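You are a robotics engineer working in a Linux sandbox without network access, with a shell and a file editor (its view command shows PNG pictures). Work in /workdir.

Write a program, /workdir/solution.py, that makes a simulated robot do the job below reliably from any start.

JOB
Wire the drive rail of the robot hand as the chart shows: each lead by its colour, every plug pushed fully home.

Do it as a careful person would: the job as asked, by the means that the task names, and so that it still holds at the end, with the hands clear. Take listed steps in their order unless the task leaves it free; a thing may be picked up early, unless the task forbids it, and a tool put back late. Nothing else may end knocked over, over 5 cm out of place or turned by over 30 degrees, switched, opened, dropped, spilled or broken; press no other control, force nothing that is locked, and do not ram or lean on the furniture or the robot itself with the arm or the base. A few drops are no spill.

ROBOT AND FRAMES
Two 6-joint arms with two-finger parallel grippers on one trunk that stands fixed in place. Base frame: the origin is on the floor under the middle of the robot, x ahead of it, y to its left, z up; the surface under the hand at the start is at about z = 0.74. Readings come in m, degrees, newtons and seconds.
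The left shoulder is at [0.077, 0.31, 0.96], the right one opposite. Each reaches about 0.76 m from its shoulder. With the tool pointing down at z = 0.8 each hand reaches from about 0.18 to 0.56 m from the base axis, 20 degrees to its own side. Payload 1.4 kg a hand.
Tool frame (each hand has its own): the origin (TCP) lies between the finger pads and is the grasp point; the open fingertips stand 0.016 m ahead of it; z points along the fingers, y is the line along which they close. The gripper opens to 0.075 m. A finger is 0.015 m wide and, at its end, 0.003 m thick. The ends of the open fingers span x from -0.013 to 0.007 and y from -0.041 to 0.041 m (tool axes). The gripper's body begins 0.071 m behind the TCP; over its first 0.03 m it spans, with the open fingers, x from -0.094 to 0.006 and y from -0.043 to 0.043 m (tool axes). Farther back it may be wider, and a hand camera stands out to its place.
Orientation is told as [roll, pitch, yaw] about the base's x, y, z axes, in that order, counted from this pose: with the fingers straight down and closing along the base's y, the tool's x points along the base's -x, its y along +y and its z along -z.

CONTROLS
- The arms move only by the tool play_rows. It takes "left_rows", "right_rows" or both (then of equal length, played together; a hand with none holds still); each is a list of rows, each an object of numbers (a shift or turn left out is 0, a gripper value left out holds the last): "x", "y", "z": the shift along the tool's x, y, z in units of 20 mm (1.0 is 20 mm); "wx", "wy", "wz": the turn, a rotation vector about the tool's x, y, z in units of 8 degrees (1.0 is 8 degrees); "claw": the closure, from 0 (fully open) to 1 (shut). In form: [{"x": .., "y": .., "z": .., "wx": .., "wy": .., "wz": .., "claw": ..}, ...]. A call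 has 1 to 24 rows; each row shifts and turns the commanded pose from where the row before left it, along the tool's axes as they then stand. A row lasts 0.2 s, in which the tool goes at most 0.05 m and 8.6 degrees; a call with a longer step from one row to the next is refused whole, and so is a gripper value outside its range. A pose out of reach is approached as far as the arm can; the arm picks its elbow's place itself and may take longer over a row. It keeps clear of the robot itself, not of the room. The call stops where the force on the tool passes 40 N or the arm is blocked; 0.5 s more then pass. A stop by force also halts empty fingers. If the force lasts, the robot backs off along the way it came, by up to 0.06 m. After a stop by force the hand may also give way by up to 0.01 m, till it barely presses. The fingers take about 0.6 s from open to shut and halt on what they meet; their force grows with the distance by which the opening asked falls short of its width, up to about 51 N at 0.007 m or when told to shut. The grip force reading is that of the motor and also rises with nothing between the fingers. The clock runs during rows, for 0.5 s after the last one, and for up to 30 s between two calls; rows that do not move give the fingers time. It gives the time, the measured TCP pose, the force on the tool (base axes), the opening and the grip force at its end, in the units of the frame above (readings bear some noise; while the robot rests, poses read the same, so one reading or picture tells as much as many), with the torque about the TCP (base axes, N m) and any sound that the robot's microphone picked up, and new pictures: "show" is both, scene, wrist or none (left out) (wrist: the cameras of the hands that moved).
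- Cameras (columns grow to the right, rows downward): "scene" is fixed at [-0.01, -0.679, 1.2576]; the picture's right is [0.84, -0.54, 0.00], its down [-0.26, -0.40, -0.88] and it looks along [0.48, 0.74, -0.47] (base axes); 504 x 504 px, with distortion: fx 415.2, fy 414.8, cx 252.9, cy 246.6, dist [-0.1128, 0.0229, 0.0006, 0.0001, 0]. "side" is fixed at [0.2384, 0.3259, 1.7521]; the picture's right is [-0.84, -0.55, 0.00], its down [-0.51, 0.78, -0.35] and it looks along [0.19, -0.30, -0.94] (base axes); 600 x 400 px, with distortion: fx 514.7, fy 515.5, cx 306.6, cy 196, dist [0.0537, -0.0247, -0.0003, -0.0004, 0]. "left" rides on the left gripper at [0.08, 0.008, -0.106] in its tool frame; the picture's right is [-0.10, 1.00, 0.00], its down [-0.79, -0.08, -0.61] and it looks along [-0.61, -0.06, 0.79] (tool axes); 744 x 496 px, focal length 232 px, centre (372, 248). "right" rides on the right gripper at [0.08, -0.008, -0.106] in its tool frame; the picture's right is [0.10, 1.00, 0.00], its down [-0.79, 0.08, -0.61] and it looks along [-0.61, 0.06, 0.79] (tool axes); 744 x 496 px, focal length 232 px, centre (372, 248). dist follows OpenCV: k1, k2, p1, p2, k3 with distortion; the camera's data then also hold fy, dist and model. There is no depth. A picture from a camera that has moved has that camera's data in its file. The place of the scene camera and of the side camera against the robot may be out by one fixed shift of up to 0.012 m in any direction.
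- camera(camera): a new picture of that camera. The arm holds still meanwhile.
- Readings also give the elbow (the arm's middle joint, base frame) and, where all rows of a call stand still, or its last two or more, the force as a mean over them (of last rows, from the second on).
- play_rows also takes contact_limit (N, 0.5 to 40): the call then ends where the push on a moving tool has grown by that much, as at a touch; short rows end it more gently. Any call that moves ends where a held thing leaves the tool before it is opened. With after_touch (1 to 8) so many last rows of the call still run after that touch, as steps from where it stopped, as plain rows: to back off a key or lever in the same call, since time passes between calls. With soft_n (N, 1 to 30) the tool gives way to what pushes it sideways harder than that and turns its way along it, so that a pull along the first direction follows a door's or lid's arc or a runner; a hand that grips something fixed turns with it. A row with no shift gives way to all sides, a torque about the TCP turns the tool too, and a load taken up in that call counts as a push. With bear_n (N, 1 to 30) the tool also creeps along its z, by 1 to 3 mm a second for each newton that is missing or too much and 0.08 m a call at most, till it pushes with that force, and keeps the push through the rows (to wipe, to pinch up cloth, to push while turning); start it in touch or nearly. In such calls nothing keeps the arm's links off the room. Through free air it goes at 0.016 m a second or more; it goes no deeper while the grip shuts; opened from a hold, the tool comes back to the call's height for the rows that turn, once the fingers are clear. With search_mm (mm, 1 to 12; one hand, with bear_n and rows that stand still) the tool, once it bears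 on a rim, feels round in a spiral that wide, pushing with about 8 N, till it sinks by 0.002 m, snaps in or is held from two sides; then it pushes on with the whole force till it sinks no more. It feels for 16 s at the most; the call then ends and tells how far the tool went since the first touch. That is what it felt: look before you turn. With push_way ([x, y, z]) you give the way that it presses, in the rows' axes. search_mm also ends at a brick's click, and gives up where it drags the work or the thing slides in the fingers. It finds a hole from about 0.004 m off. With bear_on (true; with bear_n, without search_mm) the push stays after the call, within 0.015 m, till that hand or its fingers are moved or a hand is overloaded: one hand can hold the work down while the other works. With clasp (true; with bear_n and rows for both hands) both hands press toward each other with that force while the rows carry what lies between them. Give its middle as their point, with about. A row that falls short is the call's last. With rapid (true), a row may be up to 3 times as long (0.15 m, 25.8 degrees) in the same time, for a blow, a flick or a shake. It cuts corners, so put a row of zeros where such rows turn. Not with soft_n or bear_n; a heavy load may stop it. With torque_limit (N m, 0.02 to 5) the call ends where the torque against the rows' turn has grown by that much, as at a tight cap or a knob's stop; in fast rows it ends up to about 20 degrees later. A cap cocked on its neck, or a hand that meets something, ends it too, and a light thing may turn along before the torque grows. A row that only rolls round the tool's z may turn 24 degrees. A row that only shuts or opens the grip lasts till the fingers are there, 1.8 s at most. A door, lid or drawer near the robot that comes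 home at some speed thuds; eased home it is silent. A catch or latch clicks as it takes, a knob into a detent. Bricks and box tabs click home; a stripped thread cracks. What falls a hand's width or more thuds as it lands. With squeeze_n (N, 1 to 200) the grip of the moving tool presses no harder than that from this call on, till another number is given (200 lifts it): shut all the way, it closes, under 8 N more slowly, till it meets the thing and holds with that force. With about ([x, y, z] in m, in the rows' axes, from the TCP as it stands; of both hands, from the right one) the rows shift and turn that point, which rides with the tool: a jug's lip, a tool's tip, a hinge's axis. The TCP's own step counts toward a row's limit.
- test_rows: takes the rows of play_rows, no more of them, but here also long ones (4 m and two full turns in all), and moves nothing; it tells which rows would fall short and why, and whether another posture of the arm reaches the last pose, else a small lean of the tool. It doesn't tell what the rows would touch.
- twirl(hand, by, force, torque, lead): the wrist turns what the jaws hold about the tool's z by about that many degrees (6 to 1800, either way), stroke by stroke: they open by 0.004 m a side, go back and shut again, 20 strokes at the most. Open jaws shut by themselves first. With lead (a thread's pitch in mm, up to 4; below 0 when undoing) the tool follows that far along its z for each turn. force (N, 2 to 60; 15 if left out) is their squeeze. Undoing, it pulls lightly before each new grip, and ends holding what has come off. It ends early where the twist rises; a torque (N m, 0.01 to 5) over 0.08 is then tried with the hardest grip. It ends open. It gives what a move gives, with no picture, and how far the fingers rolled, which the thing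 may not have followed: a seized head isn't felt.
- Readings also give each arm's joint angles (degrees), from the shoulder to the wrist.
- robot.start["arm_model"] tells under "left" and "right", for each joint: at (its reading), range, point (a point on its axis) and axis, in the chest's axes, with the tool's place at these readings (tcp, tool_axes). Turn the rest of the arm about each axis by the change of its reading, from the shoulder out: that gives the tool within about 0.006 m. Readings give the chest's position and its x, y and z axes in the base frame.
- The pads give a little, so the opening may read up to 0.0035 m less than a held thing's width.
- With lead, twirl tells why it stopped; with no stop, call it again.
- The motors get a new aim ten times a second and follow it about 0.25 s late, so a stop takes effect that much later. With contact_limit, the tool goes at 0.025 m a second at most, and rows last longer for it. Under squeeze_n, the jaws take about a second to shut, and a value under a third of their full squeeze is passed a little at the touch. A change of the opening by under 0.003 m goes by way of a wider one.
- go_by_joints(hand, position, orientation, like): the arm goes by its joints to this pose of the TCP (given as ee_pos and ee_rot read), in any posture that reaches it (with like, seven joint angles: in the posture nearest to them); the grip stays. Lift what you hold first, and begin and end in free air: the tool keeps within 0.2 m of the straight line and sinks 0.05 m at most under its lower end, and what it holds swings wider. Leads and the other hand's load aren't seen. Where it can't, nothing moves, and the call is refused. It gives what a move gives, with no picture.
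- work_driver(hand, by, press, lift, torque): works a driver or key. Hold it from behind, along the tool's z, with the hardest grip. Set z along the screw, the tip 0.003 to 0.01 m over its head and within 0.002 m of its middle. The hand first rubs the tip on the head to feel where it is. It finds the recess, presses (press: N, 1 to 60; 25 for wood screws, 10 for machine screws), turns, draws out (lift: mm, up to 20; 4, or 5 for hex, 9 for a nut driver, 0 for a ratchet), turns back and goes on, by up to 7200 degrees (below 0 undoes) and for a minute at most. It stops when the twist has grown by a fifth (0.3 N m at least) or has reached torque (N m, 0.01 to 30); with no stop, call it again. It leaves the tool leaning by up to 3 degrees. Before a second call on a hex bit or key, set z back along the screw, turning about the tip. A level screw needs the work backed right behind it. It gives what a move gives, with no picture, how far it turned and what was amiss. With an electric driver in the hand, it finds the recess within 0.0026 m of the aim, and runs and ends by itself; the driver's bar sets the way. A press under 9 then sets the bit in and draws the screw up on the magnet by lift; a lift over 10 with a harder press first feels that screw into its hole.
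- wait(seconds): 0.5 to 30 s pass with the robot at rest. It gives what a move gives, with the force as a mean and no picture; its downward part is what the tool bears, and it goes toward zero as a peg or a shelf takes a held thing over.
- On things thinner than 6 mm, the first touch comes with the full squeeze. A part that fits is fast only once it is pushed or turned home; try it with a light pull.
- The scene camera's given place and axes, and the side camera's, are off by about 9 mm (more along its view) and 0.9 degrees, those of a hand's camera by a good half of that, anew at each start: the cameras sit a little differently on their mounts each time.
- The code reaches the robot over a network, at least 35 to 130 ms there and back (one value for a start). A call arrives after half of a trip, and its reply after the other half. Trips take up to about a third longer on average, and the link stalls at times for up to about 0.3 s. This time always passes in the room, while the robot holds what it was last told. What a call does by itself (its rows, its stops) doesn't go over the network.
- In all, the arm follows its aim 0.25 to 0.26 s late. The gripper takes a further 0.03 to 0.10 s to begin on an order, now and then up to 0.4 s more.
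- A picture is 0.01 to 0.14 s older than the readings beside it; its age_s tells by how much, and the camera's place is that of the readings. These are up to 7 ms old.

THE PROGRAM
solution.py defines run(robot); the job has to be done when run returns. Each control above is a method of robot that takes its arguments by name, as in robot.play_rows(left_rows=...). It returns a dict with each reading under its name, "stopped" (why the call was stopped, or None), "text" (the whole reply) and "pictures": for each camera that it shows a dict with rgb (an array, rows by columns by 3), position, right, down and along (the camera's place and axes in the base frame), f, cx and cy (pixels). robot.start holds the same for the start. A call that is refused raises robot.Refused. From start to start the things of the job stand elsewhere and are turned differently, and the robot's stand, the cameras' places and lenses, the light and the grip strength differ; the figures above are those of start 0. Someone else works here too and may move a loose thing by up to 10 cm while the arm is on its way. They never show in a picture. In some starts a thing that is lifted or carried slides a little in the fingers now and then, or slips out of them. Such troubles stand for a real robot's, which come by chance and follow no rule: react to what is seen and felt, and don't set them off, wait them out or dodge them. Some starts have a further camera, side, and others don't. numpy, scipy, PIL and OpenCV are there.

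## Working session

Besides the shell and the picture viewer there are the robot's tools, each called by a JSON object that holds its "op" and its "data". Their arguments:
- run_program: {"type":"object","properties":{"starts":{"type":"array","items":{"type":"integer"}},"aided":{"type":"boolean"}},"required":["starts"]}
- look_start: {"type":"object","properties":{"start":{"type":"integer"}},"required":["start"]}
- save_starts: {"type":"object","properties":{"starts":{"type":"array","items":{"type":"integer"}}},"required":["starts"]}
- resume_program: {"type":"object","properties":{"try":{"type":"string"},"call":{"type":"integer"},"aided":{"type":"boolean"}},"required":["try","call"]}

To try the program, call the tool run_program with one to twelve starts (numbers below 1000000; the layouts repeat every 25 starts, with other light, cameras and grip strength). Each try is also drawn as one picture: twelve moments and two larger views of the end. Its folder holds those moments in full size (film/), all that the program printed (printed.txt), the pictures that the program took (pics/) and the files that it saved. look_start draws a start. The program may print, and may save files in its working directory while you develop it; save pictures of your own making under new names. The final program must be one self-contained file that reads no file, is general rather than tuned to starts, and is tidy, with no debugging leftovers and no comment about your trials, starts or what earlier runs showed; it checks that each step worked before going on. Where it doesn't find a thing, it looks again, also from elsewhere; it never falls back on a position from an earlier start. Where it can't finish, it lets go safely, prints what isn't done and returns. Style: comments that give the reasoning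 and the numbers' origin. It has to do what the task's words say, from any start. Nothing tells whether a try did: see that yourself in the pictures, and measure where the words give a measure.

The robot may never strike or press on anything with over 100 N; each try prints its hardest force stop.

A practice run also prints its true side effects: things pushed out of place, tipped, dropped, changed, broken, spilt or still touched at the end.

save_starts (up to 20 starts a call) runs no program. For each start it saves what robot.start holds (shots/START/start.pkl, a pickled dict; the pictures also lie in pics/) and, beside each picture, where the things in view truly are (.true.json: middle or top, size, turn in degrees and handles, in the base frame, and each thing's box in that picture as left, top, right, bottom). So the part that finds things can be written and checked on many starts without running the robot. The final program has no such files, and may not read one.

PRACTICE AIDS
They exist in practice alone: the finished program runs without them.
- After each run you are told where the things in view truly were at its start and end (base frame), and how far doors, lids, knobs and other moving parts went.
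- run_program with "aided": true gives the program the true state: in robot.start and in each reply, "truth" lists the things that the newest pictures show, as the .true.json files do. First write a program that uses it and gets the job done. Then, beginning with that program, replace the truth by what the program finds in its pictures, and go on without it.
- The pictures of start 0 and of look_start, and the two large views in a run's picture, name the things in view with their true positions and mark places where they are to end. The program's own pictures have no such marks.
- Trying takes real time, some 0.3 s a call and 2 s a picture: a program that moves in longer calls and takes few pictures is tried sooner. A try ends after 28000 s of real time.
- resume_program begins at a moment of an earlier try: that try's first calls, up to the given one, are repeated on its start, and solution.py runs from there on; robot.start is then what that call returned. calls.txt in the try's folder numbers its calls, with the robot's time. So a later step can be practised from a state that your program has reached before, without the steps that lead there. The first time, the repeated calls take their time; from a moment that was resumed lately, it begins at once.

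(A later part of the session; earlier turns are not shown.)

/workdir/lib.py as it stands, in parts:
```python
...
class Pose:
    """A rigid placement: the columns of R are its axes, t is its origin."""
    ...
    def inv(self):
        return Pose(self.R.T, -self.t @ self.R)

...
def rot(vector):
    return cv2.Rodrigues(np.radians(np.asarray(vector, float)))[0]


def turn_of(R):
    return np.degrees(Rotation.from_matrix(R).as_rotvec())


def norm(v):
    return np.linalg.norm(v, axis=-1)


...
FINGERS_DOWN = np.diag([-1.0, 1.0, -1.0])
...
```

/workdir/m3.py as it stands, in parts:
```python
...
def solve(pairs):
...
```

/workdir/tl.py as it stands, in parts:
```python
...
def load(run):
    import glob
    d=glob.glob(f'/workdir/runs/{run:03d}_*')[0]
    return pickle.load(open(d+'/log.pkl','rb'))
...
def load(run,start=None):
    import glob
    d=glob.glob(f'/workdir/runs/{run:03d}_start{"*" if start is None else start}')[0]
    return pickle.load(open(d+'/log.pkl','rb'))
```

```bash
cd /workdir && cat > a5.py <<'EOF'
import pickle,numpy as np
from lib import *
np.set_printoptions(suppress=True,linewidth=220,precision=2)
log,cams,model,cal=pickle.load(open('runs/008_start4/log5.pkl','rb'))
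m=model['left']
def state(rep,side='left'):
    read=Pose(Rotation.from_euler("xyz", rep[side + "_ee_rot"], degrees=True).as_matrix()@FINGERS_DOWN,1000*np.array(rep[side+'_ee_pos']))
    J=[];link=Pose(t=(0,0,960))
    for angle,at,point,axis in zip(rep[side+"_joint angles"],m["at"],1000*np.array(m["point"]),np.array(m["axis"])):
        if axis.any():
            J.append((link(point),link.R@axis)); turn=rot(axis*(angle-at)); link=link*Pose(turn,point-turn@point)
    jac=np.array([np.r_[np.cross(a,read.t-p)*np.pi/180,a] for p,a in J]).T
    fk=link(1000*np.array(m['tcp']))
    return read,jac,fk
if __name__=='__main__':
  print([l[3] for l in log if l[1]=='cam'][0])
  for i,(tag,kind,C,rep) in enumerate(log):
    if kind=='cam' or tag in('rand',): continue
    read,jac,fk=state(rep); C=Pose(*C['left'])
    lag=np.linalg.solve(jac,np.r_[C.t-read.t,turn_of(C.R@read.R.T)])
    w=np.r_[rep['left_ft_force'],rep['left_ft_torque']]
    tau=jac[:3].T@w[:3]*180/np.pi/1000+jac[3:].T@w[3:]
    if i%2==0 or tag!='step': print(i,tag,'lag',lag,'tau',tau,'F',w[:3],'fk',fk-read.t if i<8 else '')
EOF
python3 a5.py
```

```text
{'stopped': None, 'text': 'taken', 'taken': ''}
0  lag [-0.    0.19  0.13 -0.26  0.22 -0.24] tau [ 0.12 -0.46 -0.07  0.2  -0.07 -0.01] F [-1.5  0.1  1.9] fk [-0.44  0.05 -0.24]
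1  lag [-0.02 -0.01 -0.38  0.49 -0.17 -0.2 ] tau [-0.08  0.39  1.43  0.88  0.06 -0.01] F [-4.  -0.2 -0.1] fk [-0.35 -0.12 -0.06]
2  lag [-0.12 -0.07 -0.3   0.27  0.25 -0.12] tau [ 0.14  0.55  0.57 -0.03 -0.11  0.03] F [ 0.  -0.6 -2.4] fk [-0.09 -0.08  0.08]
3  lag [ 0.29  0.32 -0.15  0.19  0.34  0.47] tau [-0.08  0.51  1.58  0.97  0.07 -0.13] F [-3.7  1.7 -1.7] fk [-0.26 -0.43 -0.43]
4  lag [ 0.   -0.06  0.16  0.05  0.31  0.29] tau [-0.05  0.63  2.14  1.49  0.07 -0.24] F [-4.5  4.6 -1.4] fk [ 0.18 -0.1   0.01]
5  lag [-0.14 -0.1   0.58 -0.83  0.11 -0.48] tau [ 0.3  -0.63 -0.53 -0.16 -0.13  0.08] F [-0.4 -0.7  1.6] fk [ 0.05  0.   -0.39]
6  lag [-0.08  0.35 -0.04 -0.35 -0.44 -0.27] tau [-0.1  -0.58 -0.12  0.05  0.07  0.03] F [-1.1  0.2  2.2] fk [0.07 0.13 0.2 ]
7 wait lag [-0.04  0.35 -0.08 -0.32 -0.42 -0.24] tau [-0.17 -0.7  -0.49 -0.14  0.09 -0.01] F [-0.1  0.4  2.2] fk [ 0.17 -0.07  0.3 ]
10 step lag [ 0.14  0.26 -0.22 -0.2   0.2   0.2 ] tau [ 0.04 -0.58 -0.97 -0.44 -0.01 -0.06] F [ 1.9 -0.1  1. ] fk 
12 step lag [ 0.11  0.03 -0.05 -0.08  0.41  0.4 ] tau [-0.3  -0.19  0.34  0.21  0.09 -0.11] F [-1.6  1.2  1.2] fk 
14 step lag [-0.09  0.18  0.23 -0.52  0.15  0.39] tau [-0.58 -0.67 -0.62 -0.24  0.25 -0.11] F [0.6 1.6 1.8] fk 
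16 wait lag [ 0.03 -0.11  0.43 -0.8   0.22  0.29] tau [-0.2  -0.08  0.66  0.41  0.09 -0.05] F [-2.4  0.8  1.4] fk 
18 step lag [ 0.03  0.08  0.21 -0.47  0.24  0.56] tau [-0.15 -0.54 -0.81 -0.36  0.07 -0.07] F [1.5 0.4 1. ] fk 
20 step lag [ 0.26  0.12  0.33 -0.75  0.82  0.73] tau [ 0.06 -0.92 -0.74 -0.28 -0.02 -0.02] F [ 0.2 -0.1  2.6] fk 
22 step lag [ 0.14 -0.08  0.09 -0.17  0.38  0.58] tau [-0.32 -0.17 -0.7  -0.32  0.1  -0.1 ] F [ 2.2  0.9 -0.2] fk 
24 step lag [ 0.16  0.09  0.38 -0.83  0.45  0.35] tau [-0.11 -0.48 -0.19 -0.03  0.02 -0.05] F [-0.5  0.5  1.7] fk 
25 wait lag [ 0.16  0.07  0.38 -0.81  0.45  0.35] tau [ 0.14 -0.44  0.26  0.22 -0.04 -0.07] F [-2.   0.   2.2] fk 
28 step lag [ 0.1  -0.12  0.09  0.04 -0.02 -0.14] tau [ 0.06  0.2   0.15  0.07 -0.03  0.03] F [ 0.  -0.2 -0.5] fk 
30 step lag [-0.18 -0.1  -0.07  0.13 -0.47 -0.23] tau [-0.37  1.08  0.85  0.32  0.17 -0.03] F [-0.1  0.9 -3.1] fk 
32 step lag [ 0.   -0.13 -0.24  0.71 -0.02 -0.06] tau [ 0.17  0.44 -0.67 -0.43 -0.06  0.12] F [ 3.4 -1.  -2.7] fk 
34 wait lag [ 0.04 -0.26  0.23 -0.03 -0.04 -0.4 ] tau [ 0.22  0.71  0.55  0.19 -0.09  0.07] F [-0.2 -0.7 -2.1] fk 
36 step lag [ 0.04 -0.08 -0.15  0.38  0.06 -0.14] tau [ 0.29  0.08 -1.   -0.58 -0.14  0.1 ] F [ 3.6 -1.2 -1.8] fk 
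38 step lag [ 0.14 -0.12 -0.17  0.43  0.   -0.3 ] tau [-0.    0.63  0.64  0.26  0.02  0.04] F [-0.6 -0.1 -1.6] fk 
40 step lag [-0.12 -0.15 -0.2   0.33 -0.18 -0.11] tau [ 0.08  0.81  1.    0.44 -0.03 -0.04] F [-1.4  0.  -1.8] fk 
42 step lag [-0.06 -0.28  0.05  0.27 -0.34 -0.37] tau [-0.16  0.81  0.72  0.27  0.07  0.04] F [-0.4  0.3 -2.2] fk 
43 wait lag [-0.05 -0.28  0.08  0.24 -0.34 -0.36] tau [ 0.2   0.98  1.15  0.49 -0.07 -0.  ] F [-1.5 -0.4 -2.3] fk 
46 step lag [ 0.06 -0.19  0.09  0.2  -0.03 -0.08] tau [ 0.17  0.4  -1.03 -0.69 -0.02  0.06] F [ 4.6 -1.  -3.1] fk 
48 step lag [-0.03 -0.11 -0.02  0.28 -0.02 -0.21] tau [ 0.07  0.16  1.03  0.57 -0.07  0.06] F [-3.2  0.   0.8] fk 
50 step lag [ 0.   -0.26  0.18 -0.05 -0.08 -0.32] tau [ 0.23  0.95  0.82  0.31 -0.1   0.04] F [-0.4 -0.6 -2.6] fk 
52 wait lag [ 0.02 -0.08 -0.09  0.4  -0.18 -0.27] tau [ 0.1   0.07 -0.92 -0.64 -0.01  0.05] F [ 3.3 -0.7 -1.9] fk 
54 step lag [-0.06 -0.08 -0.08  0.12 -0.29  0.01] tau [-0.14  0.96  0.72  0.19  0.09 -0.  ] F [ 0.   0.3 -3. ] fk 
56 step lag [-0.2  -0.12 -0.14  0.44 -0.62 -0.54] tau [-0.03  0.96  0.3  -0.04  0.05 -0.  ] F [ 1.5 -0.1 -3.5] fk 
58 step lag [-0.01 -0.08 -0.18  0.33 -0.32 -0.33] tau [ 0.45  0.35 -1.17 -0.78 -0.14  0.13] F [ 5.  -1.9 -3. ] fk 
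60 step lag [ 0.05 -0.14 -0.2   0.37 -0.01 -0.21] tau [ 0.04  0.88  1.06  0.44 -0.01  0.08] F [-1.4 -0.2 -2.1] fk 
61 wait lag [ 0.07 -0.09 -0.27  0.48  0.   -0.2 ] tau [ 0.27  0.76  0.54  0.14 -0.08  0.07] F [ 0.1 -0.9 -2.4] fk 
64 step lag [-0.01  0.07 -0.13 -0.21  0.13  0.33] tau [-0.26  0.3   0.67  0.36  0.1  -0.04] F [-1.5  0.9 -0.2] fk 
66 step lag [ 0.09  0.17 -0.15 -0.16  0.22  0.51] tau [-0.24 -0.61 -1.02 -0.49  0.1  -0.11] F [2.  0.7 1. ] fk 
68 step lag [ 0.12  0.13  0.05 -0.39 -0.01  0.22] tau [ 0.35 -0.63  0.22  0.28 -0.22  0.07] F [-2.5 -0.7  2.9] fk 
70 wait lag [ 0.15  0.13 -0.13 -0.05  0.31  0.22] tau [ 0.45 -0.3   0.05  0.12 -0.21  0.01] F [-1.  -1.   1.4] fk 
72 step lag [ 0.08  0.12 -0.02 -0.31  0.16  0.55] tau [-0.27 -0.37  0.23  0.23  0.09 -0.07] F [-1.7  1.   1.9] fk 
74 step lag [ 0.05  0.16 -0.1  -0.38  0.14  0.46] tau [-0.39  0.12  0.42  0.26  0.16 -0.1 ] F [-1.   1.3  0.3] fk 
76 step lag [ 0.04  0.1  -0.06 -0.06  0.09  0.09] tau [-0.29  0.36  0.46  0.2   0.13 -0.03] F [-0.6  0.8 -0.8] fk 
78 step lag [ 0.2   0.08 -0.01 -0.12  0.38  0.35] tau [ 0.06  0.6   1.6   0.83 -0.07 -0.05] F [-4.   0.4 -0.1] fk 
79 wait lag [ 0.17  0.08  0.06 -0.19  0.36  0.33] tau [ 0.09  0.6   1.29  0.68 -0.06 -0.02] F [-2.9  0.1 -0.4] fk 
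82 wait lag [ 0.13 -0.1  -0.21 -0.19  0.46  0.3 ] tau [-0.19  0.56  0.72  0.37  0.06 -0.04] F [-0.9  0.6 -1. ] fk 
84 wait lag [ 0.05  0.06 -0.    0.25  0.3  -0.13] tau [ 0.29 -0.24 -0.21 -0.09 -0.14  0.04] F [ 0.  -0.8  0.6] fk 
87 wait lag [-0.06 -0.03  0.03 -0.34  0.05  0.25] tau [-0.47  0.9   0.67  0.26  0.18 -0.08] F [ 0.2  1.3 -2.5] fk 
89 wait lag [ 0.    0.09 -0.26  0.01 -0.14  0.37] tau [ 0.36  0.06  1.24  0.75 -0.11 -0.01] F [-4.2 -0.6  1.7] fk 
92 wait lag [-0.06  0.2  -0.17  0.33 -0.16  0.1 ] tau [-0.38  0.28  1.07  0.58  0.19 -0.07] F [-2.9  1.3  0.5] fk 
94 wait lag [ 0.02  0.23 -0.03 -0.34 -0.16 -0.28] tau [-0.1   0.22  1.01  0.58  0.07  0.01] F [-2.9  0.4  0.7] fk 
97 wait lag [ 0.05  0.22 -0.14 -0.17  0.14 -0.16] tau [ 0.07 -0.86 -0.69 -0.24 -0.03  0.05] F [ 0.2 -0.3  2.5] fk 
99 wait lag [-0.04  0.09 -0.39  0.37 -0.34  0.41] tau [-0.45  0.94  0.49  0.09  0.21 -0.05] F [ 0.8  1.1 -3.2] fk 
102 wait lag [-0.07  0.12 -0.05 -0.31  0.16 -0.31] tau [ 0.07 -0.03  0.21  0.14 -0.05  0.04] F [-0.8 -0.2  0.5] fk 
104 wait lag [ 0.07 -0.04 -0.43  0.67 -0.22  0.01] tau [-0.43  1.03  0.38  0.03  0.21 -0.05] F [ 1.4  1.  -3.6] fk 
107 wait lag [ 0.09  0.09 -0.22 -0.27  0.12  0.27] tau [-0.41  0.47  1.1   0.63  0.21 -0.12] F [-2.4  1.4  0. ] fk 
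109 wait lag [ 0.05  0.22 -0.1  -0.23  0.23  0.24] tau [ 0.19 -0.9  -0.46 -0.12 -0.11 -0.01] F [-0.7 -0.3  2.9] fk 
112 wait lag [ 0.15  0.21 -0.27  0.5   0.29  0.41] tau [-0.31 -0.67 -0.91 -0.44  0.15 -0.07] F [1.5 0.8 1.2] fk 
114 wait lag [ 0.15 -0.12  0.13  0.02 -0.03 -0.19] tau [-0.08  0.56  0.06 -0.07  0.06  0.05] F [ 1.2 -0.1 -2.2] fk 
117 wait lag [ 0.12  0.21  0.    0.07  0.1  -0.14] tau [ 0.02  0.15  1.21  0.69 -0.01 -0.01] F [-3.8  0.3  1.3] fk 
119 wait lag [ 0.13  0.28 -0.1  -0.14  0.41  0.23] tau [-0.07  0.32  0.92  0.52  0.01 -0.06] F [-2.3  0.5  0.3] fk 
122 wait lag [ 0.06  0.06  0.21 -0.18 -0.09 -0.05] tau [ 0.15 -0.6  -0.3  -0.09 -0.04  0.01] F [-0.5 -0.4  1.9] fk 
124 wait lag [ 0.09  0.04  0.15 -0.48  0.04  0.09] tau [-0.25  0.08  0.85  0.51  0.11 -0.03] F [-2.6  0.9  1.1] fk 
127 wait lag [ 0.03 -0.15  0.28 -0.53  0.28 -0.12] tau [ 0.07  0.05 -0.65 -0.36 -0.08  0.03] F [ 2.4 -0.3 -1.1] fk 
129 wait lag [ 0.2  -0.31  0.05  0.02  0.39  0.05] tau [-0.13  0.03 -1.26 -0.71  0.03 -0.04] F [ 4.5  0.1 -2. ] fk 
131 goto lag [ 0.25  0.27 -0.2   0.44  0.42  0.37] tau [ 0.04  0.03  1.47  0.87 -0.   -0.09] F [-5.   1.1  2. ] fk 
133 push lag [0.21 0.14 0.01 0.37 0.39 0.34] tau [-0.13  0.49  1.54  0.85  0.06 -0.14] F [-4.   1.4  0.5] fk 
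134 push lag [ 0.09  0.17 -0.17  0.11  0.36  0.26] tau [-0.29 -0.48  1.91  1.14  0.2  -0.13] F [-7.7  2.4  4.1] fk 
136 push lag [ 0.02  0.3  -0.23 -0.6   0.29  0.2 ] tau [-0.1  -0.37  1.81  1.05  0.14 -0.04] F [-7.3  1.7  3.5] fk 
137 push lag [-0.08  0.42 -0.29 -1.4   0.17  0.01] tau [-0.06 -0.81  1.83  1.12  0.17 -0.08] F [-8.5  1.9  4.9] fk 
139 push lag [-0.07  0.35 -0.22 -2.2   0.29  0.  ] tau [ 1.02 -1.46  1.85  1.2  -0.14 -0.  ] F [-10.8  -0.3   7. ] fk 
140 push lag [-0.13  0.47 -0.38 -2.66  0.31 -0.03] tau [ 1.22 -2.07  2.03  1.37 -0.2   0.02] F [-13.1  -0.3   9.1] fk 
142 push lag [-0.2   0.52 -0.38 -3.54  0.29 -0.11] tau [ 1.07 -2.43  2.42  1.67 -0.05  0.  ] F [-15.3   0.4  10.8] fk 
143 push lag [-0.16  0.68 -0.63 -3.92  0.5  -0.12] tau [ 1.51 -3.09  2.39  1.74 -0.15  0.01] F [-17.1  -0.3  12.8] fk 
145 push lag [-0.23  0.64 -0.37 -4.95  0.52 -0.27] tau [ 2.05 -3.18  2.97  2.17 -0.31  0.04] F [-19.6  -1.1  13.9] fk 
146 push lag [-0.27  0.64 -0.4  -5.65  0.5  -0.3 ] tau [ 1.94 -4.66  2.59  2.18 -0.21  0.09] F [-21.9  -0.5  18.1] fk 
148 push lag [-0.28  0.67 -0.37 -6.42  0.57 -0.3 ] tau [ 2.43 -5.18  2.89  2.51 -0.27  0.07] F [-24.5  -1.2  20.1] fk 
149 push lag [-0.34  0.6  -0.25 -7.27  0.61 -0.43] tau [ 2.73 -5.99  2.09  2.22 -0.33  0.09] F [-23.7  -2.1  21.7] fk 
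151 push lag [-0.36  0.68 -0.42 -7.67  0.74 -0.41] tau [ 2.26 -6.22  3.13  2.95 -0.11  0.01] F [-27.7  -0.1  23.8] fk 
152 push lag [-0.42  0.77 -0.39 -8.5   0.75 -0.52] tau [ 2.28 -6.98  2.58  2.8  -0.12  0.03] F [-27.6  -0.2  25.4] fk 
154 push lag [-0.34  0.58 -0.13 -8.24  0.82 -0.42] tau [ 1.81 -7.06 -0.52  0.94  0.    0.03] F [-16.3  -1.4  22. ] fk 
155 push lag [-0.22  0.5  -0.06 -7.71  0.93 -0.34] tau [ 2.6  -6.18 -0.28  0.85 -0.34  0.13] F [-15.5  -3.5  19.4] fk 
157 push lag [-0.23  0.37  0.04 -7.06  0.92 -0.29] tau [ 1.65 -5.72 -0.51  0.58 -0.17  0.11] F [-13.1  -1.6  17.6] fk 
158 push lag [-0.2   0.29 -0.06 -6.18  0.84 -0.28] tau [ 1.34 -4.3  -0.19  0.46 -0.1  -0.01] F [-10.7  -1.1  13.3] fk 
160 push lag [-0.14  0.16  0.07 -5.66  0.88 -0.18] tau [ 1.17 -4.    0.02  0.59 -0.07  0.02] F [-10.5  -0.8  12.9] fk 
161 push lag [-0.09  0.16  0.   -4.89  0.81 -0.15] tau [ 1.54 -3.03 -0.32  0.17 -0.29  0.05] F [-7.2 -2.3  9.2] fk 
163 push lag [ 0.    0.04 -0.05 -3.99  0.87 -0.08] tau [ 1.47 -2.35 -0.37  0.05 -0.32  0.1 ] F [-5.3 -2.6  7. ] fk 
164 push lag [-0.01 -0.03 -0.23 -2.93  0.8   0.  ] tau [ 0.58 -0.85 -0.1   0.01 -0.11 -0.02] F [-2.1 -0.9  2.5] fk 
166 push lag [ 0.06 -0.11 -0.27 -2.09  0.85  0.07] tau [ 0.31  0.35 -0.51 -0.38 -0.13  0.02] F [ 2.4 -1.2 -2. ] fk 
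167 push lag [ 0.11 -0.16 -0.19 -1.42  0.79  0.11] tau [ 0.04  0.61 -0.57 -0.43 -0.04 -0.03] F [ 3.4 -0.7 -2.9] fk 
169 push lag [ 0.11 -0.05 -0.16 -0.76  0.64  0.21] tau [ 0.07  0.06 -1.05 -0.61 -0.06  0.01] F [ 3.8 -0.9 -1.6] fk 
170 push lag [ 0.11 -0.17  0.03 -0.33  0.54  0.28] tau [ 0.17  0.45 -0.93 -0.6  -0.14  0.02] F [ 4.3 -1.2 -2.8] fk 
172 push lag [ 0.2  -0.06  0.02 -0.33  0.58  0.36] tau [ 0.2   0.55 -0.9  -0.62 -0.13  0.02] F [ 4.3 -1.3 -3.2] fk 
173 push lag [ 0.13 -0.13 -0.02 -0.15  0.42  0.31] tau [-0.04  0.39 -0.96 -0.61 -0.03 -0.02] F [ 4.3 -0.7 -2.7] fk 
```

```bash
cd /workdir && cat > a6.py <<'EOF'
from a5 import *
idx=[0,1,3,4,5,6]
P=1000*np.array(m['point'])[idx]; A=np.array(m['axis'])[idx]; A/=norm(A)[:,None]; at=np.array(m['at'])[idx]
T0=Pose(Rotation.from_matrix(np.array(m['tool_axes']).T).as_matrix(),1000*np.array(m['tcp']))
def fk(q):
    link=Pose(t=(0,0,960)); J=[]
    for a,p,ax in zip(q-at,P,A):
        J.append((link(p),link.R@ax)); t=rot(ax*a); link=link*Pose(t,p-t@p)
    T=link*T0
    return T,np.array([np.r_[np.cross(a,T.t-p)*np.pi/180,a] for p,a in J]).T
def ik(C,q):
    for _ in range(5):
        T,J=fk(q); q=q+np.linalg.solve(J,np.r_[C.t-T.t,turn_of(C.R@T.R.T)])
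    return q
cm={c[0]:c for c in cams}
mount=Pose(cal[0][3],cal[0][4])
if __name__=='__main__':
  q0=None
  for i,(tag,kind,C,rep) in enumerate(log[:82]):
    if kind=='cam':
        c=cm[i]; rd=Pose(c[3],c[4])*mount.inv(); print('   cam: read diff',rd.t-read.t,turn_of(rd.R@read.R.T),'rest',c[6]); continue
    read,_,_=state(rep); q=np.array(rep['left_joint angles'])[idx]; T,J=fk(q); qc=ik(Pose(*C['left']),q)
    if i==7: q0=qc
    if i>=7: print(i,tag,'cmd',qc-q0,'lag',qc-q,'fk-read',T.t-read.t,turn_of(T.R@read.R.T),'F',rep['left_ft_force'],rep['left_ft_torque'])
EOF
python3 a6.py
```

```text
7 wait cmd [0. 0. 0. 0. 0. 0.] lag [-0.06  0.4  -0.07 -0.31 -0.45 -0.33] fk-read [ 0.17 -0.07  0.31] [-0.03 -0.05  0.08] F [-0.1, 0.4, 2.2] [0.02, 0.06, 0.02]
   cam: read diff [-0.24  0.01 -0.05] [0.01 0.01 0.03] rest [ 1.25  0.34  0.43  0.06 -0.01  0.17]
9 step cmd [ 0.12  0.12  0.12 -0.4   0.4   0.4 ] lag [ 0.16  0.12 -0.15 -0.11 -0.05  0.07] fk-read [ 0.01  0.3  -0.14] [-0.03  0.05 -0.02] F [2.6, -0.4, 0.2] [0.02, 0.07, -0.07]
10 step cmd [ 0.24  0.24  0.24 -0.8   0.8   0.8 ] lag [ 0.18  0.24 -0.23 -0.21  0.15  0.17] fk-read [-0.17  0.42 -0.24] [0.02 0.05 0.1 ] F [1.9, -0.1, 1.0] [0.03, 0.08, -0.06]
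11 step cmd [ 0.36  0.37  0.35 -1.2   1.21  1.2 ] lag [ 0.21  0.06  0.18 -0.61  0.46  0.37] fk-read [-0.2   0.08  0.42] [-0.01  0.04  0.02] F [-4.0, 1.1, 2.1] [0.0, 0.03, -0.01]
12 step cmd [ 0.48  0.49  0.47 -1.59  1.61  1.59] lag [ 0.13  0.09 -0.1  -0.    0.46  0.36] fk-read [ 0.08 -0.04  0.26] [-0.07 -0.08  0.02] F [-1.6, 1.2, 1.2] [-0.04, -0.03, -0.1]
13 step cmd [ 0.6   0.61  0.58 -1.98  2.01  1.99] lag [ 0.15  0.11  0.31 -0.4   0.36  0.16] fk-read [0.62 0.21 0.49] [ 0.03 -0.1   0.06] F [-4.2, 1.7, 0.9] [-0.03, -0.01, -0.07]
14 step cmd [ 0.72  0.74  0.7  -2.38  2.41  2.39] lag [-0.13  0.14  0.22 -0.49  0.16  0.36] fk-read [-0.12 -0.3  -0.3 ] [-0.02  0.03 -0.02] F [0.6, 1.6, 1.8] [0.0, 0.05, -0.05]
15 step cmd [ 0.84  0.86  0.81 -2.78  2.81  2.79] lag [-0.01 -0.14  0.44 -0.79  0.16  0.26] fk-read [ 0.16 -0.23 -0.02] [0.03 0.   0.02] F [-5.3, 1.7, 1.5] [0.02, 0.06, -0.03]
16 wait cmd [ 0.84  0.86  0.81 -2.78  2.81  2.79] lag [-0.01 -0.04  0.44 -0.79  0.16  0.26] fk-read [ 0.34 -0.15  0.51] [ 0.02 -0.1   0.02] F [-2.4, 0.8, 1.4] [0.0, 0.02, -0.02]
   cam: read diff [-0.03 -0.22  0.17] [ 0.   -0.01  0.01] rest [ 1.22  0.8   0.17 -0.03  0.03  0.15]
18 step cmd [ 0.97  0.99  0.93 -3.18  3.22  3.19] lag [ 0.01  0.08  0.26 -0.49  0.27  0.56] fk-read [ 0.28 -0.28  0.23] [-0.03 -0.03 -0.04] F [1.5, 0.4, 1.0] [0.02, 0.06, -0.05]
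19 step cmd [ 1.09  1.11  1.05 -3.57  3.62  3.59] lag [ 0.13  0.01  0.18 -0.39  0.37  0.26] fk-read [-0.32  0.06 -0.18] [0.   0.05 0.08] F [0.0, 0.6, 1.5] [0.0, 0.09, -0.09]
20 step cmd [ 1.21  1.24  1.16 -3.97  4.03  3.99] lag [ 0.25  0.13  0.29 -0.78  0.78  0.66] fk-read [-0.32  0.06 -0.18] [0.   0.05 0.08] F [0.2, -0.1, 2.6] [0.01, 0.05, -0.03]
21 step cmd [ 1.33  1.36  1.27 -4.36  4.43  4.39] lag [ 0.07  0.06  0.1  -0.27  0.28  0.26] fk-read [0.24 0.19 0.17] [-0.   -0.05  0.03] F [-2.9, 0.9, 2.1] [-0.02, 0.0, -0.07]
22 step cmd [ 1.45  1.49  1.39 -4.76  4.83  4.79] lag [ 0.2  -0.02  0.02 -0.17  0.48  0.66] fk-read [-0.34  0.18  0.05] [-0.03  0.02 -0.07] F [2.2, 0.9, -0.2] [-0.01, 0.11, -0.09]
23 step cmd [ 1.57  1.61  1.5  -5.15  5.23  5.19] lag [ 0.12  0.11  0.23 -0.46  0.18  0.16] fk-read [-0.05  0.27  0.22] [-0.    0.04  0.03] F [0.5, 1.0, -0.8] [-0.02, 0.05, -0.02]
24 step cmd [ 1.69  1.73  1.62 -5.55  5.64  5.58] lag [ 0.14  0.03  0.35 -0.76  0.49  0.36] fk-read [-0.17 -0.24 -0.43] [-0.03  0.03 -0.05] F [-0.5, 0.5, 1.7] [-0.04, 0.05, -0.06]
25 wait cmd [ 1.69  1.73  1.62 -5.55  5.64  5.58] lag [ 0.14  0.03  0.35 -0.76  0.49  0.36] fk-read [-0.17 -0.24 -0.33] [-0.03  0.03 -0.05] F [-2.0, 0.0, 2.2] [0.02, 0.03, -0.07]
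   cam: read diff [-0.06 -0.19 -0.15] [-0.03  0.   -0.06] rest [ 1.44  0.47  0.22 -0.1  -0.01  0.16]
27 step cmd [ 1.57  1.61  1.5  -5.15  5.23  5.19] lag [ 0.02  0.01  0.23 -0.46  0.18 -0.04] fk-read [-0.28 -0.62 -0.11] [-0.03  0.04 -0.05] F [-0.3, -0.7, -0.2] [-0.03, -0.06, 0.01]
28 step cmd [ 1.45  1.49  1.38 -4.75  4.83  4.79] lag [ 0.1  -0.11  0.11 -0.06 -0.02 -0.14] fk-read [-0.23 -0.04 -0.04] [ 0.    0.07 -0.01] F [0.0, -0.2, -0.5] [-0.01, 0.02, 0.02]
29 step cmd [ 1.33  1.37  1.26 -4.34  4.43  4.39] lag [-0.12 -0.13 -0.01  0.34 -0.32 -0.44] fk-read [-0.03 -0.55  0.08] [ 0.05 -0.01 -0.09] F [2.2, -0.8, -2.1] [0.0, -0.03, 0.08]
30 step cmd [ 1.21  1.26  1.13 -3.94  4.04  3.99] lag [-0.14 -0.15 -0.04  0.15 -0.41 -0.24] fk-read [ 0.17  0.05 -0.13] [-0.05  0.    0.01] F [-0.1, 0.9, -3.1] [0.02, -0.07, 0.03]
31 step cmd [ 1.09  1.14  1.01 -3.53  3.64  3.59] lag [ 0.04 -0.16 -0.06  0.35 -0.11 -0.34] fk-read [0.31 0.22 0.01] [-0.02  0.01 -0.04] F [3.1, -0.6, -3.4] [0.01, -0.01, 0.05]
32 step cmd [ 0.97  1.02  0.89 -3.13  3.24  3.18] lag [ 0.02 -0.08 -0.29  0.66 -0.01 -0.14] fk-read [-0.4   0.05 -0.05] [-0.05  0.06  0.08] F [3.4, -1.0, -2.7] [0.02, 0.03, 0.1]
33 step cmd [ 0.86  0.91  0.76 -2.73  2.84  2.78] lag [ 0.   -0.2   0.19 -0.04 -0.01 -0.45] fk-read [-0.12 -0.38  0.25] [-0.05 -0.   -0.02] F [-1.1, -0.7, -1.5] [0.0, 0.0, 0.07]
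34 wait cmd [ 0.86  0.91  0.76 -2.73  2.84  2.78] lag [ 0.   -0.2   0.19 -0.04 -0.01 -0.45] fk-read [-0.22 -0.38  0.15] [-0.05 -0.   -0.02] F [-0.2, -0.7, -2.1] [0.0, -0.07, 0.05]
   cam: read diff [-0.11 -0.14 -0.09] [-0.01 -0.01 -0.02] rest [ 1.03 -0.6   0.08 -0.01  0.06 -0.02]
36 step cmd [ 0.74  0.79  0.64 -2.33  2.44  2.38] lag [-0.02 -0.11 -0.13  0.36  0.09 -0.15] fk-read [-0.07 -0.54 -0.18] [-0.03  0.04 -0.08] F [3.6, -1.2, -1.8] [-0.01, 0.03, 0.05]
37 step cmd [ 0.62  0.67  0.52 -1.93  2.05  1.98] lag [-0.14 -0.23  0.15 -0.04 -0.4  -0.35] fk-read [-0.44 -0.18 -0.29] [-0.02  0.12 -0.06] F [-1.1, -0.6, -2.7] [0.01, -0.02, 0.06]
38 step cmd [ 0.5   0.56  0.39 -1.52  1.65  1.58] lag [ 0.14 -0.05 -0.08  0.36 -0.   -0.25] fk-read [0.61 0.02 0.77] [ 0.03 -0.1  -0.04] F [-0.6, -0.1, -1.6] [0.01, -0.04, 0.06]
39 step cmd [ 0.38  0.44  0.27 -1.12  1.25  1.18] lag [ 0.02  0.03  0.    0.07 -0.1  -0.25] fk-read [-0.25 -0.28  0.05] [-0.02  0.01 -0.1 ] F [5.3, -1.1, -4.2] [-0.01, -0.06, 0.07]
40 step cmd [ 0.26  0.32  0.15 -0.72  0.85  0.78] lag [-0.1  -0.08 -0.32  0.47 -0.2  -0.05] fk-read [-0.16  0.25  0.08] [ 0.04 -0.08 -0.02] F [-1.4, 0.0, -1.8] [0.01, -0.06, -0.03]
41 step cmd [ 0.14  0.2   0.03 -0.32  0.45  0.38] lag [ 0.09 -0.2  -0.05  0.47  0.1  -0.25] fk-read [0.35 0.34 0.23] [ 0.   -0.02 -0.  ] F [-1.8, -0.8, -2.3] [0.02, -0.04, 0.06]
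42 step cmd [ 0.02  0.09 -0.09  0.08  0.06 -0.02] lag [-0.03 -0.22  0.03  0.17 -0.29 -0.35] fk-read [-0.33  0.05  0.12] [-0.02  0.06 -0.02] F [-0.4, 0.3, -2.2] [-0.02, -0.05, 0.06]
43 wait cmd [ 0.02  0.09 -0.09  0.08  0.06 -0.02] lag [-0.03 -0.22  0.03  0.17 -0.29 -0.35] fk-read [-0.43  0.05  0.02] [-0.02  0.06 -0.02] F [-1.5, -0.4, -2.3] [0.02, -0.08, 0.0]
   cam: read diff [-0.26  0.09 -0.06] [-0.05  0.02 -0.07] rest [ 1.02 -0.45  0.09  0.06  0.03 -0.02]
45 step cmd [-0.1  -0.03 -0.22  0.49 -0.34 -0.42] lag [ 0.15 -0.13 -0.09  0.37  0.11 -0.35] fk-read [0.03 0.34 0.21] [-0.03  0.01 -0.02] F [0.9, -0.7, -3.3] [0.0, -0.07, 0.06]
46 step cmd [-0.22 -0.15 -0.34  0.89 -0.74 -0.82] lag [ 0.03 -0.15  0.09  0.17 -0.09 -0.15] fk-read [-0.02 -0.09  0.16] [ 0.01 -0.01  0.06] F [4.6, -1.0, -3.1] [0.04, 0.02, 0.06]
47 step cmd [-0.34 -0.27 -0.46  1.29 -1.14 -1.22] lag [-0.09 -0.07 -0.13  0.48 -0.49 -0.55] fk-read [0.13 0.16 0.06] [ 0.01 -0.01 -0.04] F [3.7, -1.0, -2.0] [0.01, -0.04, 0.04]
48 step cmd [-0.45 -0.38 -0.59  1.69 -1.54 -1.62] lag [-0.01 -0.09 -0.06  0.28  0.01 -0.25] fk-read [-0.2   0.05 -0.02] [-0.05  0.02  0.04] F [-3.2, 0.0, 0.8] [-0.05, -0.05, 0.04]
49 step cmd [-0.57 -0.5  -0.71  2.09 -1.93 -2.02] lag [-0.13 -0.1  -0.08  0.58 -0.38 -0.55] fk-read [ 0.3  -0.22  0.5 ] [ 0.   -0.09 -0.04] F [2.5, -0.6, -1.4] [-0.02, 0.0, 0.05]
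50 step cmd [-0.69 -0.62 -0.83  2.5  -2.33 -2.43] lag [ 0.05 -0.22  0.2  -0.01 -0.08 -0.35] fk-read [0.37 0.27 0.37] [-0.03 -0.09  0.08] F [-0.4, -0.6, -2.6] [-0.02, -0.03, 0.01]
51 step cmd [-0.81 -0.74 -0.95  2.9  -2.73 -2.83] lag [ 0.03 -0.24 -0.03  0.39 -0.18 -0.36] fk-read [-0.08 -0.11 -0.27] [ 0.04  0.   -0.06] F [5.1, -1.2, -3.1] [-0.01, 0.02, 0.07]
52 wait cmd [-0.81 -0.74 -0.95  2.9  -2.73 -2.83] lag [ 0.03 -0.04 -0.13  0.39 -0.18 -0.26] fk-read [-0.14  0.08  0.09] [ 0.01 -0.    0.  ] F [3.3, -0.7, -1.9] [0.01, -0.09, 0.05]
   cam: read diff [0.12 0.15 0.08] [-0.03 -0.01 -0.04] rest [ 0.79 -0.25 -0.    0.12  0.02  0.05]
54 step cmd [-0.93 -0.85 -1.08  3.3  -3.13 -3.23] lag [-0.09 -0.16 -0.05  0.09 -0.38  0.04] fk-read [-0.06  0.13 -0.38] [ 0.09  0.06 -0.  ] F [0.0, 0.3, -3.0] [0.0, -0.11, 0.03]
55 step cmd [-1.05 -0.97 -1.2   3.71 -3.53 -3.63] lag [-0.01 -0.27 -0.07  0.2  -0.18 -0.36] fk-read [-0.27  0.03 -0.45] [-0.06  0.09 -0.02] F [-0.1, -2.2, -4.0] [0.0, -0.05, 0.05]
56 step cmd [-1.17 -1.09 -1.33  4.11 -3.93 -4.03] lag [-0.13 -0.09 -0.2   0.4  -0.58 -0.56] fk-read [-0.43  0.38 -0.14] [-0.04  0.07  0.06] F [1.5, -0.1, -3.5] [0.01, -0.05, 0.02]
57 step cmd [-1.29 -1.2  -1.45  4.52 -4.32 -4.43] lag [ 0.16 -0.1  -0.22  0.51  0.03 -0.16] fk-read [ 0.17 -0.18  0.24] [ 0.07 -0.07 -0.02] F [0.2, -1.3, -2.7] [0.03, -0.09, 0.06]
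58 step cmd [-1.41 -1.32 -1.57  4.92 -4.72 -4.83] lag [ 0.04 -0.02 -0.15  0.31 -0.27 -0.26] fk-read [0.37 0.19 0.51] [-0.01 -0.08 -0.04] F [5.0, -1.9, -3.0] [0.02, 0.07, 0.09]
59 step cmd [-1.53 -1.43 -1.7   5.32 -5.12 -5.23] lag [-0.08 -0.14 -0.37  0.61 -0.47 -0.36] fk-read [ 0.04  0.01 -0.01] [ 0.08 -0.01 -0.04] F [0.0, -0.3, -3.6] [-0.02, -0.04, 0.05]
60 step cmd [-1.65 -1.55 -1.82  5.73 -5.52 -5.63] lag [ 0.1  -0.15 -0.19  0.42  0.03 -0.16] fk-read [0.24 0.21 0.06] [-0.01 -0.05 -0.02] F [-1.4, -0.2, -2.1] [-0.03, -0.07, 0.08]
61 wait cmd [-1.65 -1.55 -1.82  5.73 -5.52 -5.63] lag [ 0.1  -0.15 -0.19  0.42  0.03 -0.26] fk-read [ 0.13  0.04 -0.13] [-0.06  0.06  0.06] F [0.1, -0.9, -2.4] [0.01, -0.06, 0.06]
   cam: read diff [ 0.01  0.2  -0.09] [-0.04  0.03 -0.01] rest [ 0.75 -0.38  0.31  0.23  0.09 -0.01]
63 step cmd [-1.53 -1.43 -1.7   5.33 -5.12 -5.23] lag [ 0.12 -0.03 -0.08  0.02  0.33  0.14] fk-read [ 0.1  -0.12  0.05] [ 0.02 -0.04  0.02] F [0.6, -0.3, -1.0] [0.02, 0.0, -0.01]
64 step cmd [-1.4  -1.31 -1.59  4.94 -4.71 -4.83] lag [-0.06  0.09 -0.16 -0.18  0.04  0.34] fk-read [-0.02 -0.06  0.01] [ 0.08 -0.03 -0.  ] F [-1.5, 0.9, -0.2] [-0.02, -0.01, -0.02]
65 step cmd [-1.28 -1.18 -1.47  4.54 -4.31 -4.43] lag [ 0.16  0.11 -0.04 -0.17  0.34  0.34] fk-read [-0.06  0.09  0.17] [0.02 0.   0.04] F [-4.6, 0.1, 0.5] [-0.02, -0.06, -0.09]
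66 step cmd [-1.16 -1.06 -1.35  4.14 -3.91 -4.03] lag [ 0.08  0.14 -0.13 -0.27  0.24  0.44] fk-read [-0.37 -0.16 -0.26] [-0.05  0.13  0.04] F [2.0, 0.7, 1.0] [0.01, 0.04, -0.09]
67 step cmd [-1.04 -0.94 -1.24  3.75 -3.51 -3.64] lag [ 0.1   0.06 -0.11 -0.06  0.44  0.43] fk-read [ 0.1  -0.21 -0.06] [-0.04 -0.05 -0.06] F [-4.5, 1.9, 1.9] [-0.01, -0.04, -0.05]
68 step cmd [-0.92 -0.82 -1.12  3.35 -3.1  -3.24] lag [ 0.12  0.08  0.11 -0.36 -0.05  0.23] fk-read [ 0.39  0.12 -0.02] [ 0.04 -0.04  0.02] F [-2.5, -0.7, 2.9] [-0.05, 0.02, -0.01]
69 step cmd [-0.8  -0.69 -1.    2.96 -2.7  -2.84] lag [ 0.14  0.2  -0.17 -0.06  0.35  0.23] fk-read [-0.39 -0.13  0.09] [-0.03 -0.01 -0.04] F [0.0, 0.2, 2.4] [0.04, 0.02, -0.07]
70 wait cmd [-0.8  -0.69 -1.    2.96 -2.7  -2.84] lag [ 0.14  0.2  -0.17 -0.06  0.35  0.23] fk-read [-0.19 -0.13  0.19] [-0.03 -0.01 -0.04] F [-1.0, -1.0, 1.4] [0.01, 0.05, -0.04]
   cam: read diff [-0.09  0.23  0.32] [-0.04 -0.   -0.06] rest [ 0.95  0.26  0.27  0.1  -0.    0.02]
72 step cmd [-0.68 -0.57 -0.89  2.56 -2.3  -2.44] lag [ 0.06  0.13 -0.06 -0.25  0.15  0.63] fk-read [-0.01 -0.02 -0.06] [ 0.05 -0.03 -0.08] F [-1.7, 1.0, 1.9] [-0.01, 0.03, -0.05]
73 step cmd [-0.56 -0.45 -0.77  2.16 -1.9  -2.04] lag [ 0.08  0.25 -0.24  0.05  0.35  0.13] fk-read [ 0.04 -0.42  0.15] [-0.06  0.01 -0.06] F [0.5, 1.8, 2.0] [0.0, 0.04, -0.06]
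74 step cmd [-0.44 -0.33 -0.65  1.77 -1.5  -1.64] lag [ 0.    0.17 -0.13 -0.34  0.15  0.43] fk-read [-0.06 -0.33 -0.03] [-0.03 -0.02 -0.02] F [-1.0, 1.3, 0.3] [0.0, 0.05, -0.06]
75 step cmd [-0.32 -0.21 -0.54  1.37 -1.09 -1.24] lag [ 0.22  0.19 -0.01 -0.44  0.56  0.63] fk-read [-0.12  0.2  -0.32] [ 0.01 -0.01 -0.04] F [-1.3, -0.1, 1.5] [0.02, 0.07, -0.05]
76 step cmd [-0.2  -0.08 -0.42  0.98 -0.69 -0.85] lag [ 0.04  0.12 -0.09 -0.13  0.16  0.12] fk-read [-0.47 -0.1  -0.18] [-0.03  0.09 -0.06] F [-0.6, 0.8, -0.8] [0.0, -0.03, 0.01]
77 step cmd [-0.08  0.04 -0.31  0.58 -0.29 -0.45] lag [ 0.06  0.04  0.12 -0.43  0.36  0.12] fk-read [ 0.16 -0.03  0.33] [-0.02 -0.1   0.04] F [-3.2, 0.8, 1.3] [0.0, 0.03, -0.04]
78 step cmd [ 0.04  0.17 -0.19  0.19  0.11 -0.05] lag [ 0.19  0.16 -0.06 -0.12  0.36  0.32] fk-read [-0.17 -0.07  0.26] [-0.01 -0.02  0.02] F [-4.0, 0.4, -0.1] [-0.05, -0.07, -0.08]
79 wait cmd [ 0.04  0.17 -0.19  0.19  0.11 -0.05] lag [ 0.19  0.16 -0.06 -0.12  0.36  0.32] fk-read [-0.37  0.13  0.06] [-0.01 -0.02  0.02] F [-2.9, 0.1, -0.4] [-0.02, 0.0, -0.03]
   cam: read diff [-0.39 -0.19 -0.03] [-0.03 -0.05 -0.05] rest [1.17 0.65 0.27 0.02 0.03 0.09]
81 rand cmd [ 0.3  -0.06 -1.04 -2.55  1.98  2.21] lag [ 0.15 -0.06 -0.22 -0.26  0.43  0.28] fk-read [-0.1   0.1   0.05] [0.02 0.04 0.04] F [0.3, 1.3, -2.7] [-0.02, 0.07, -0.07]
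```

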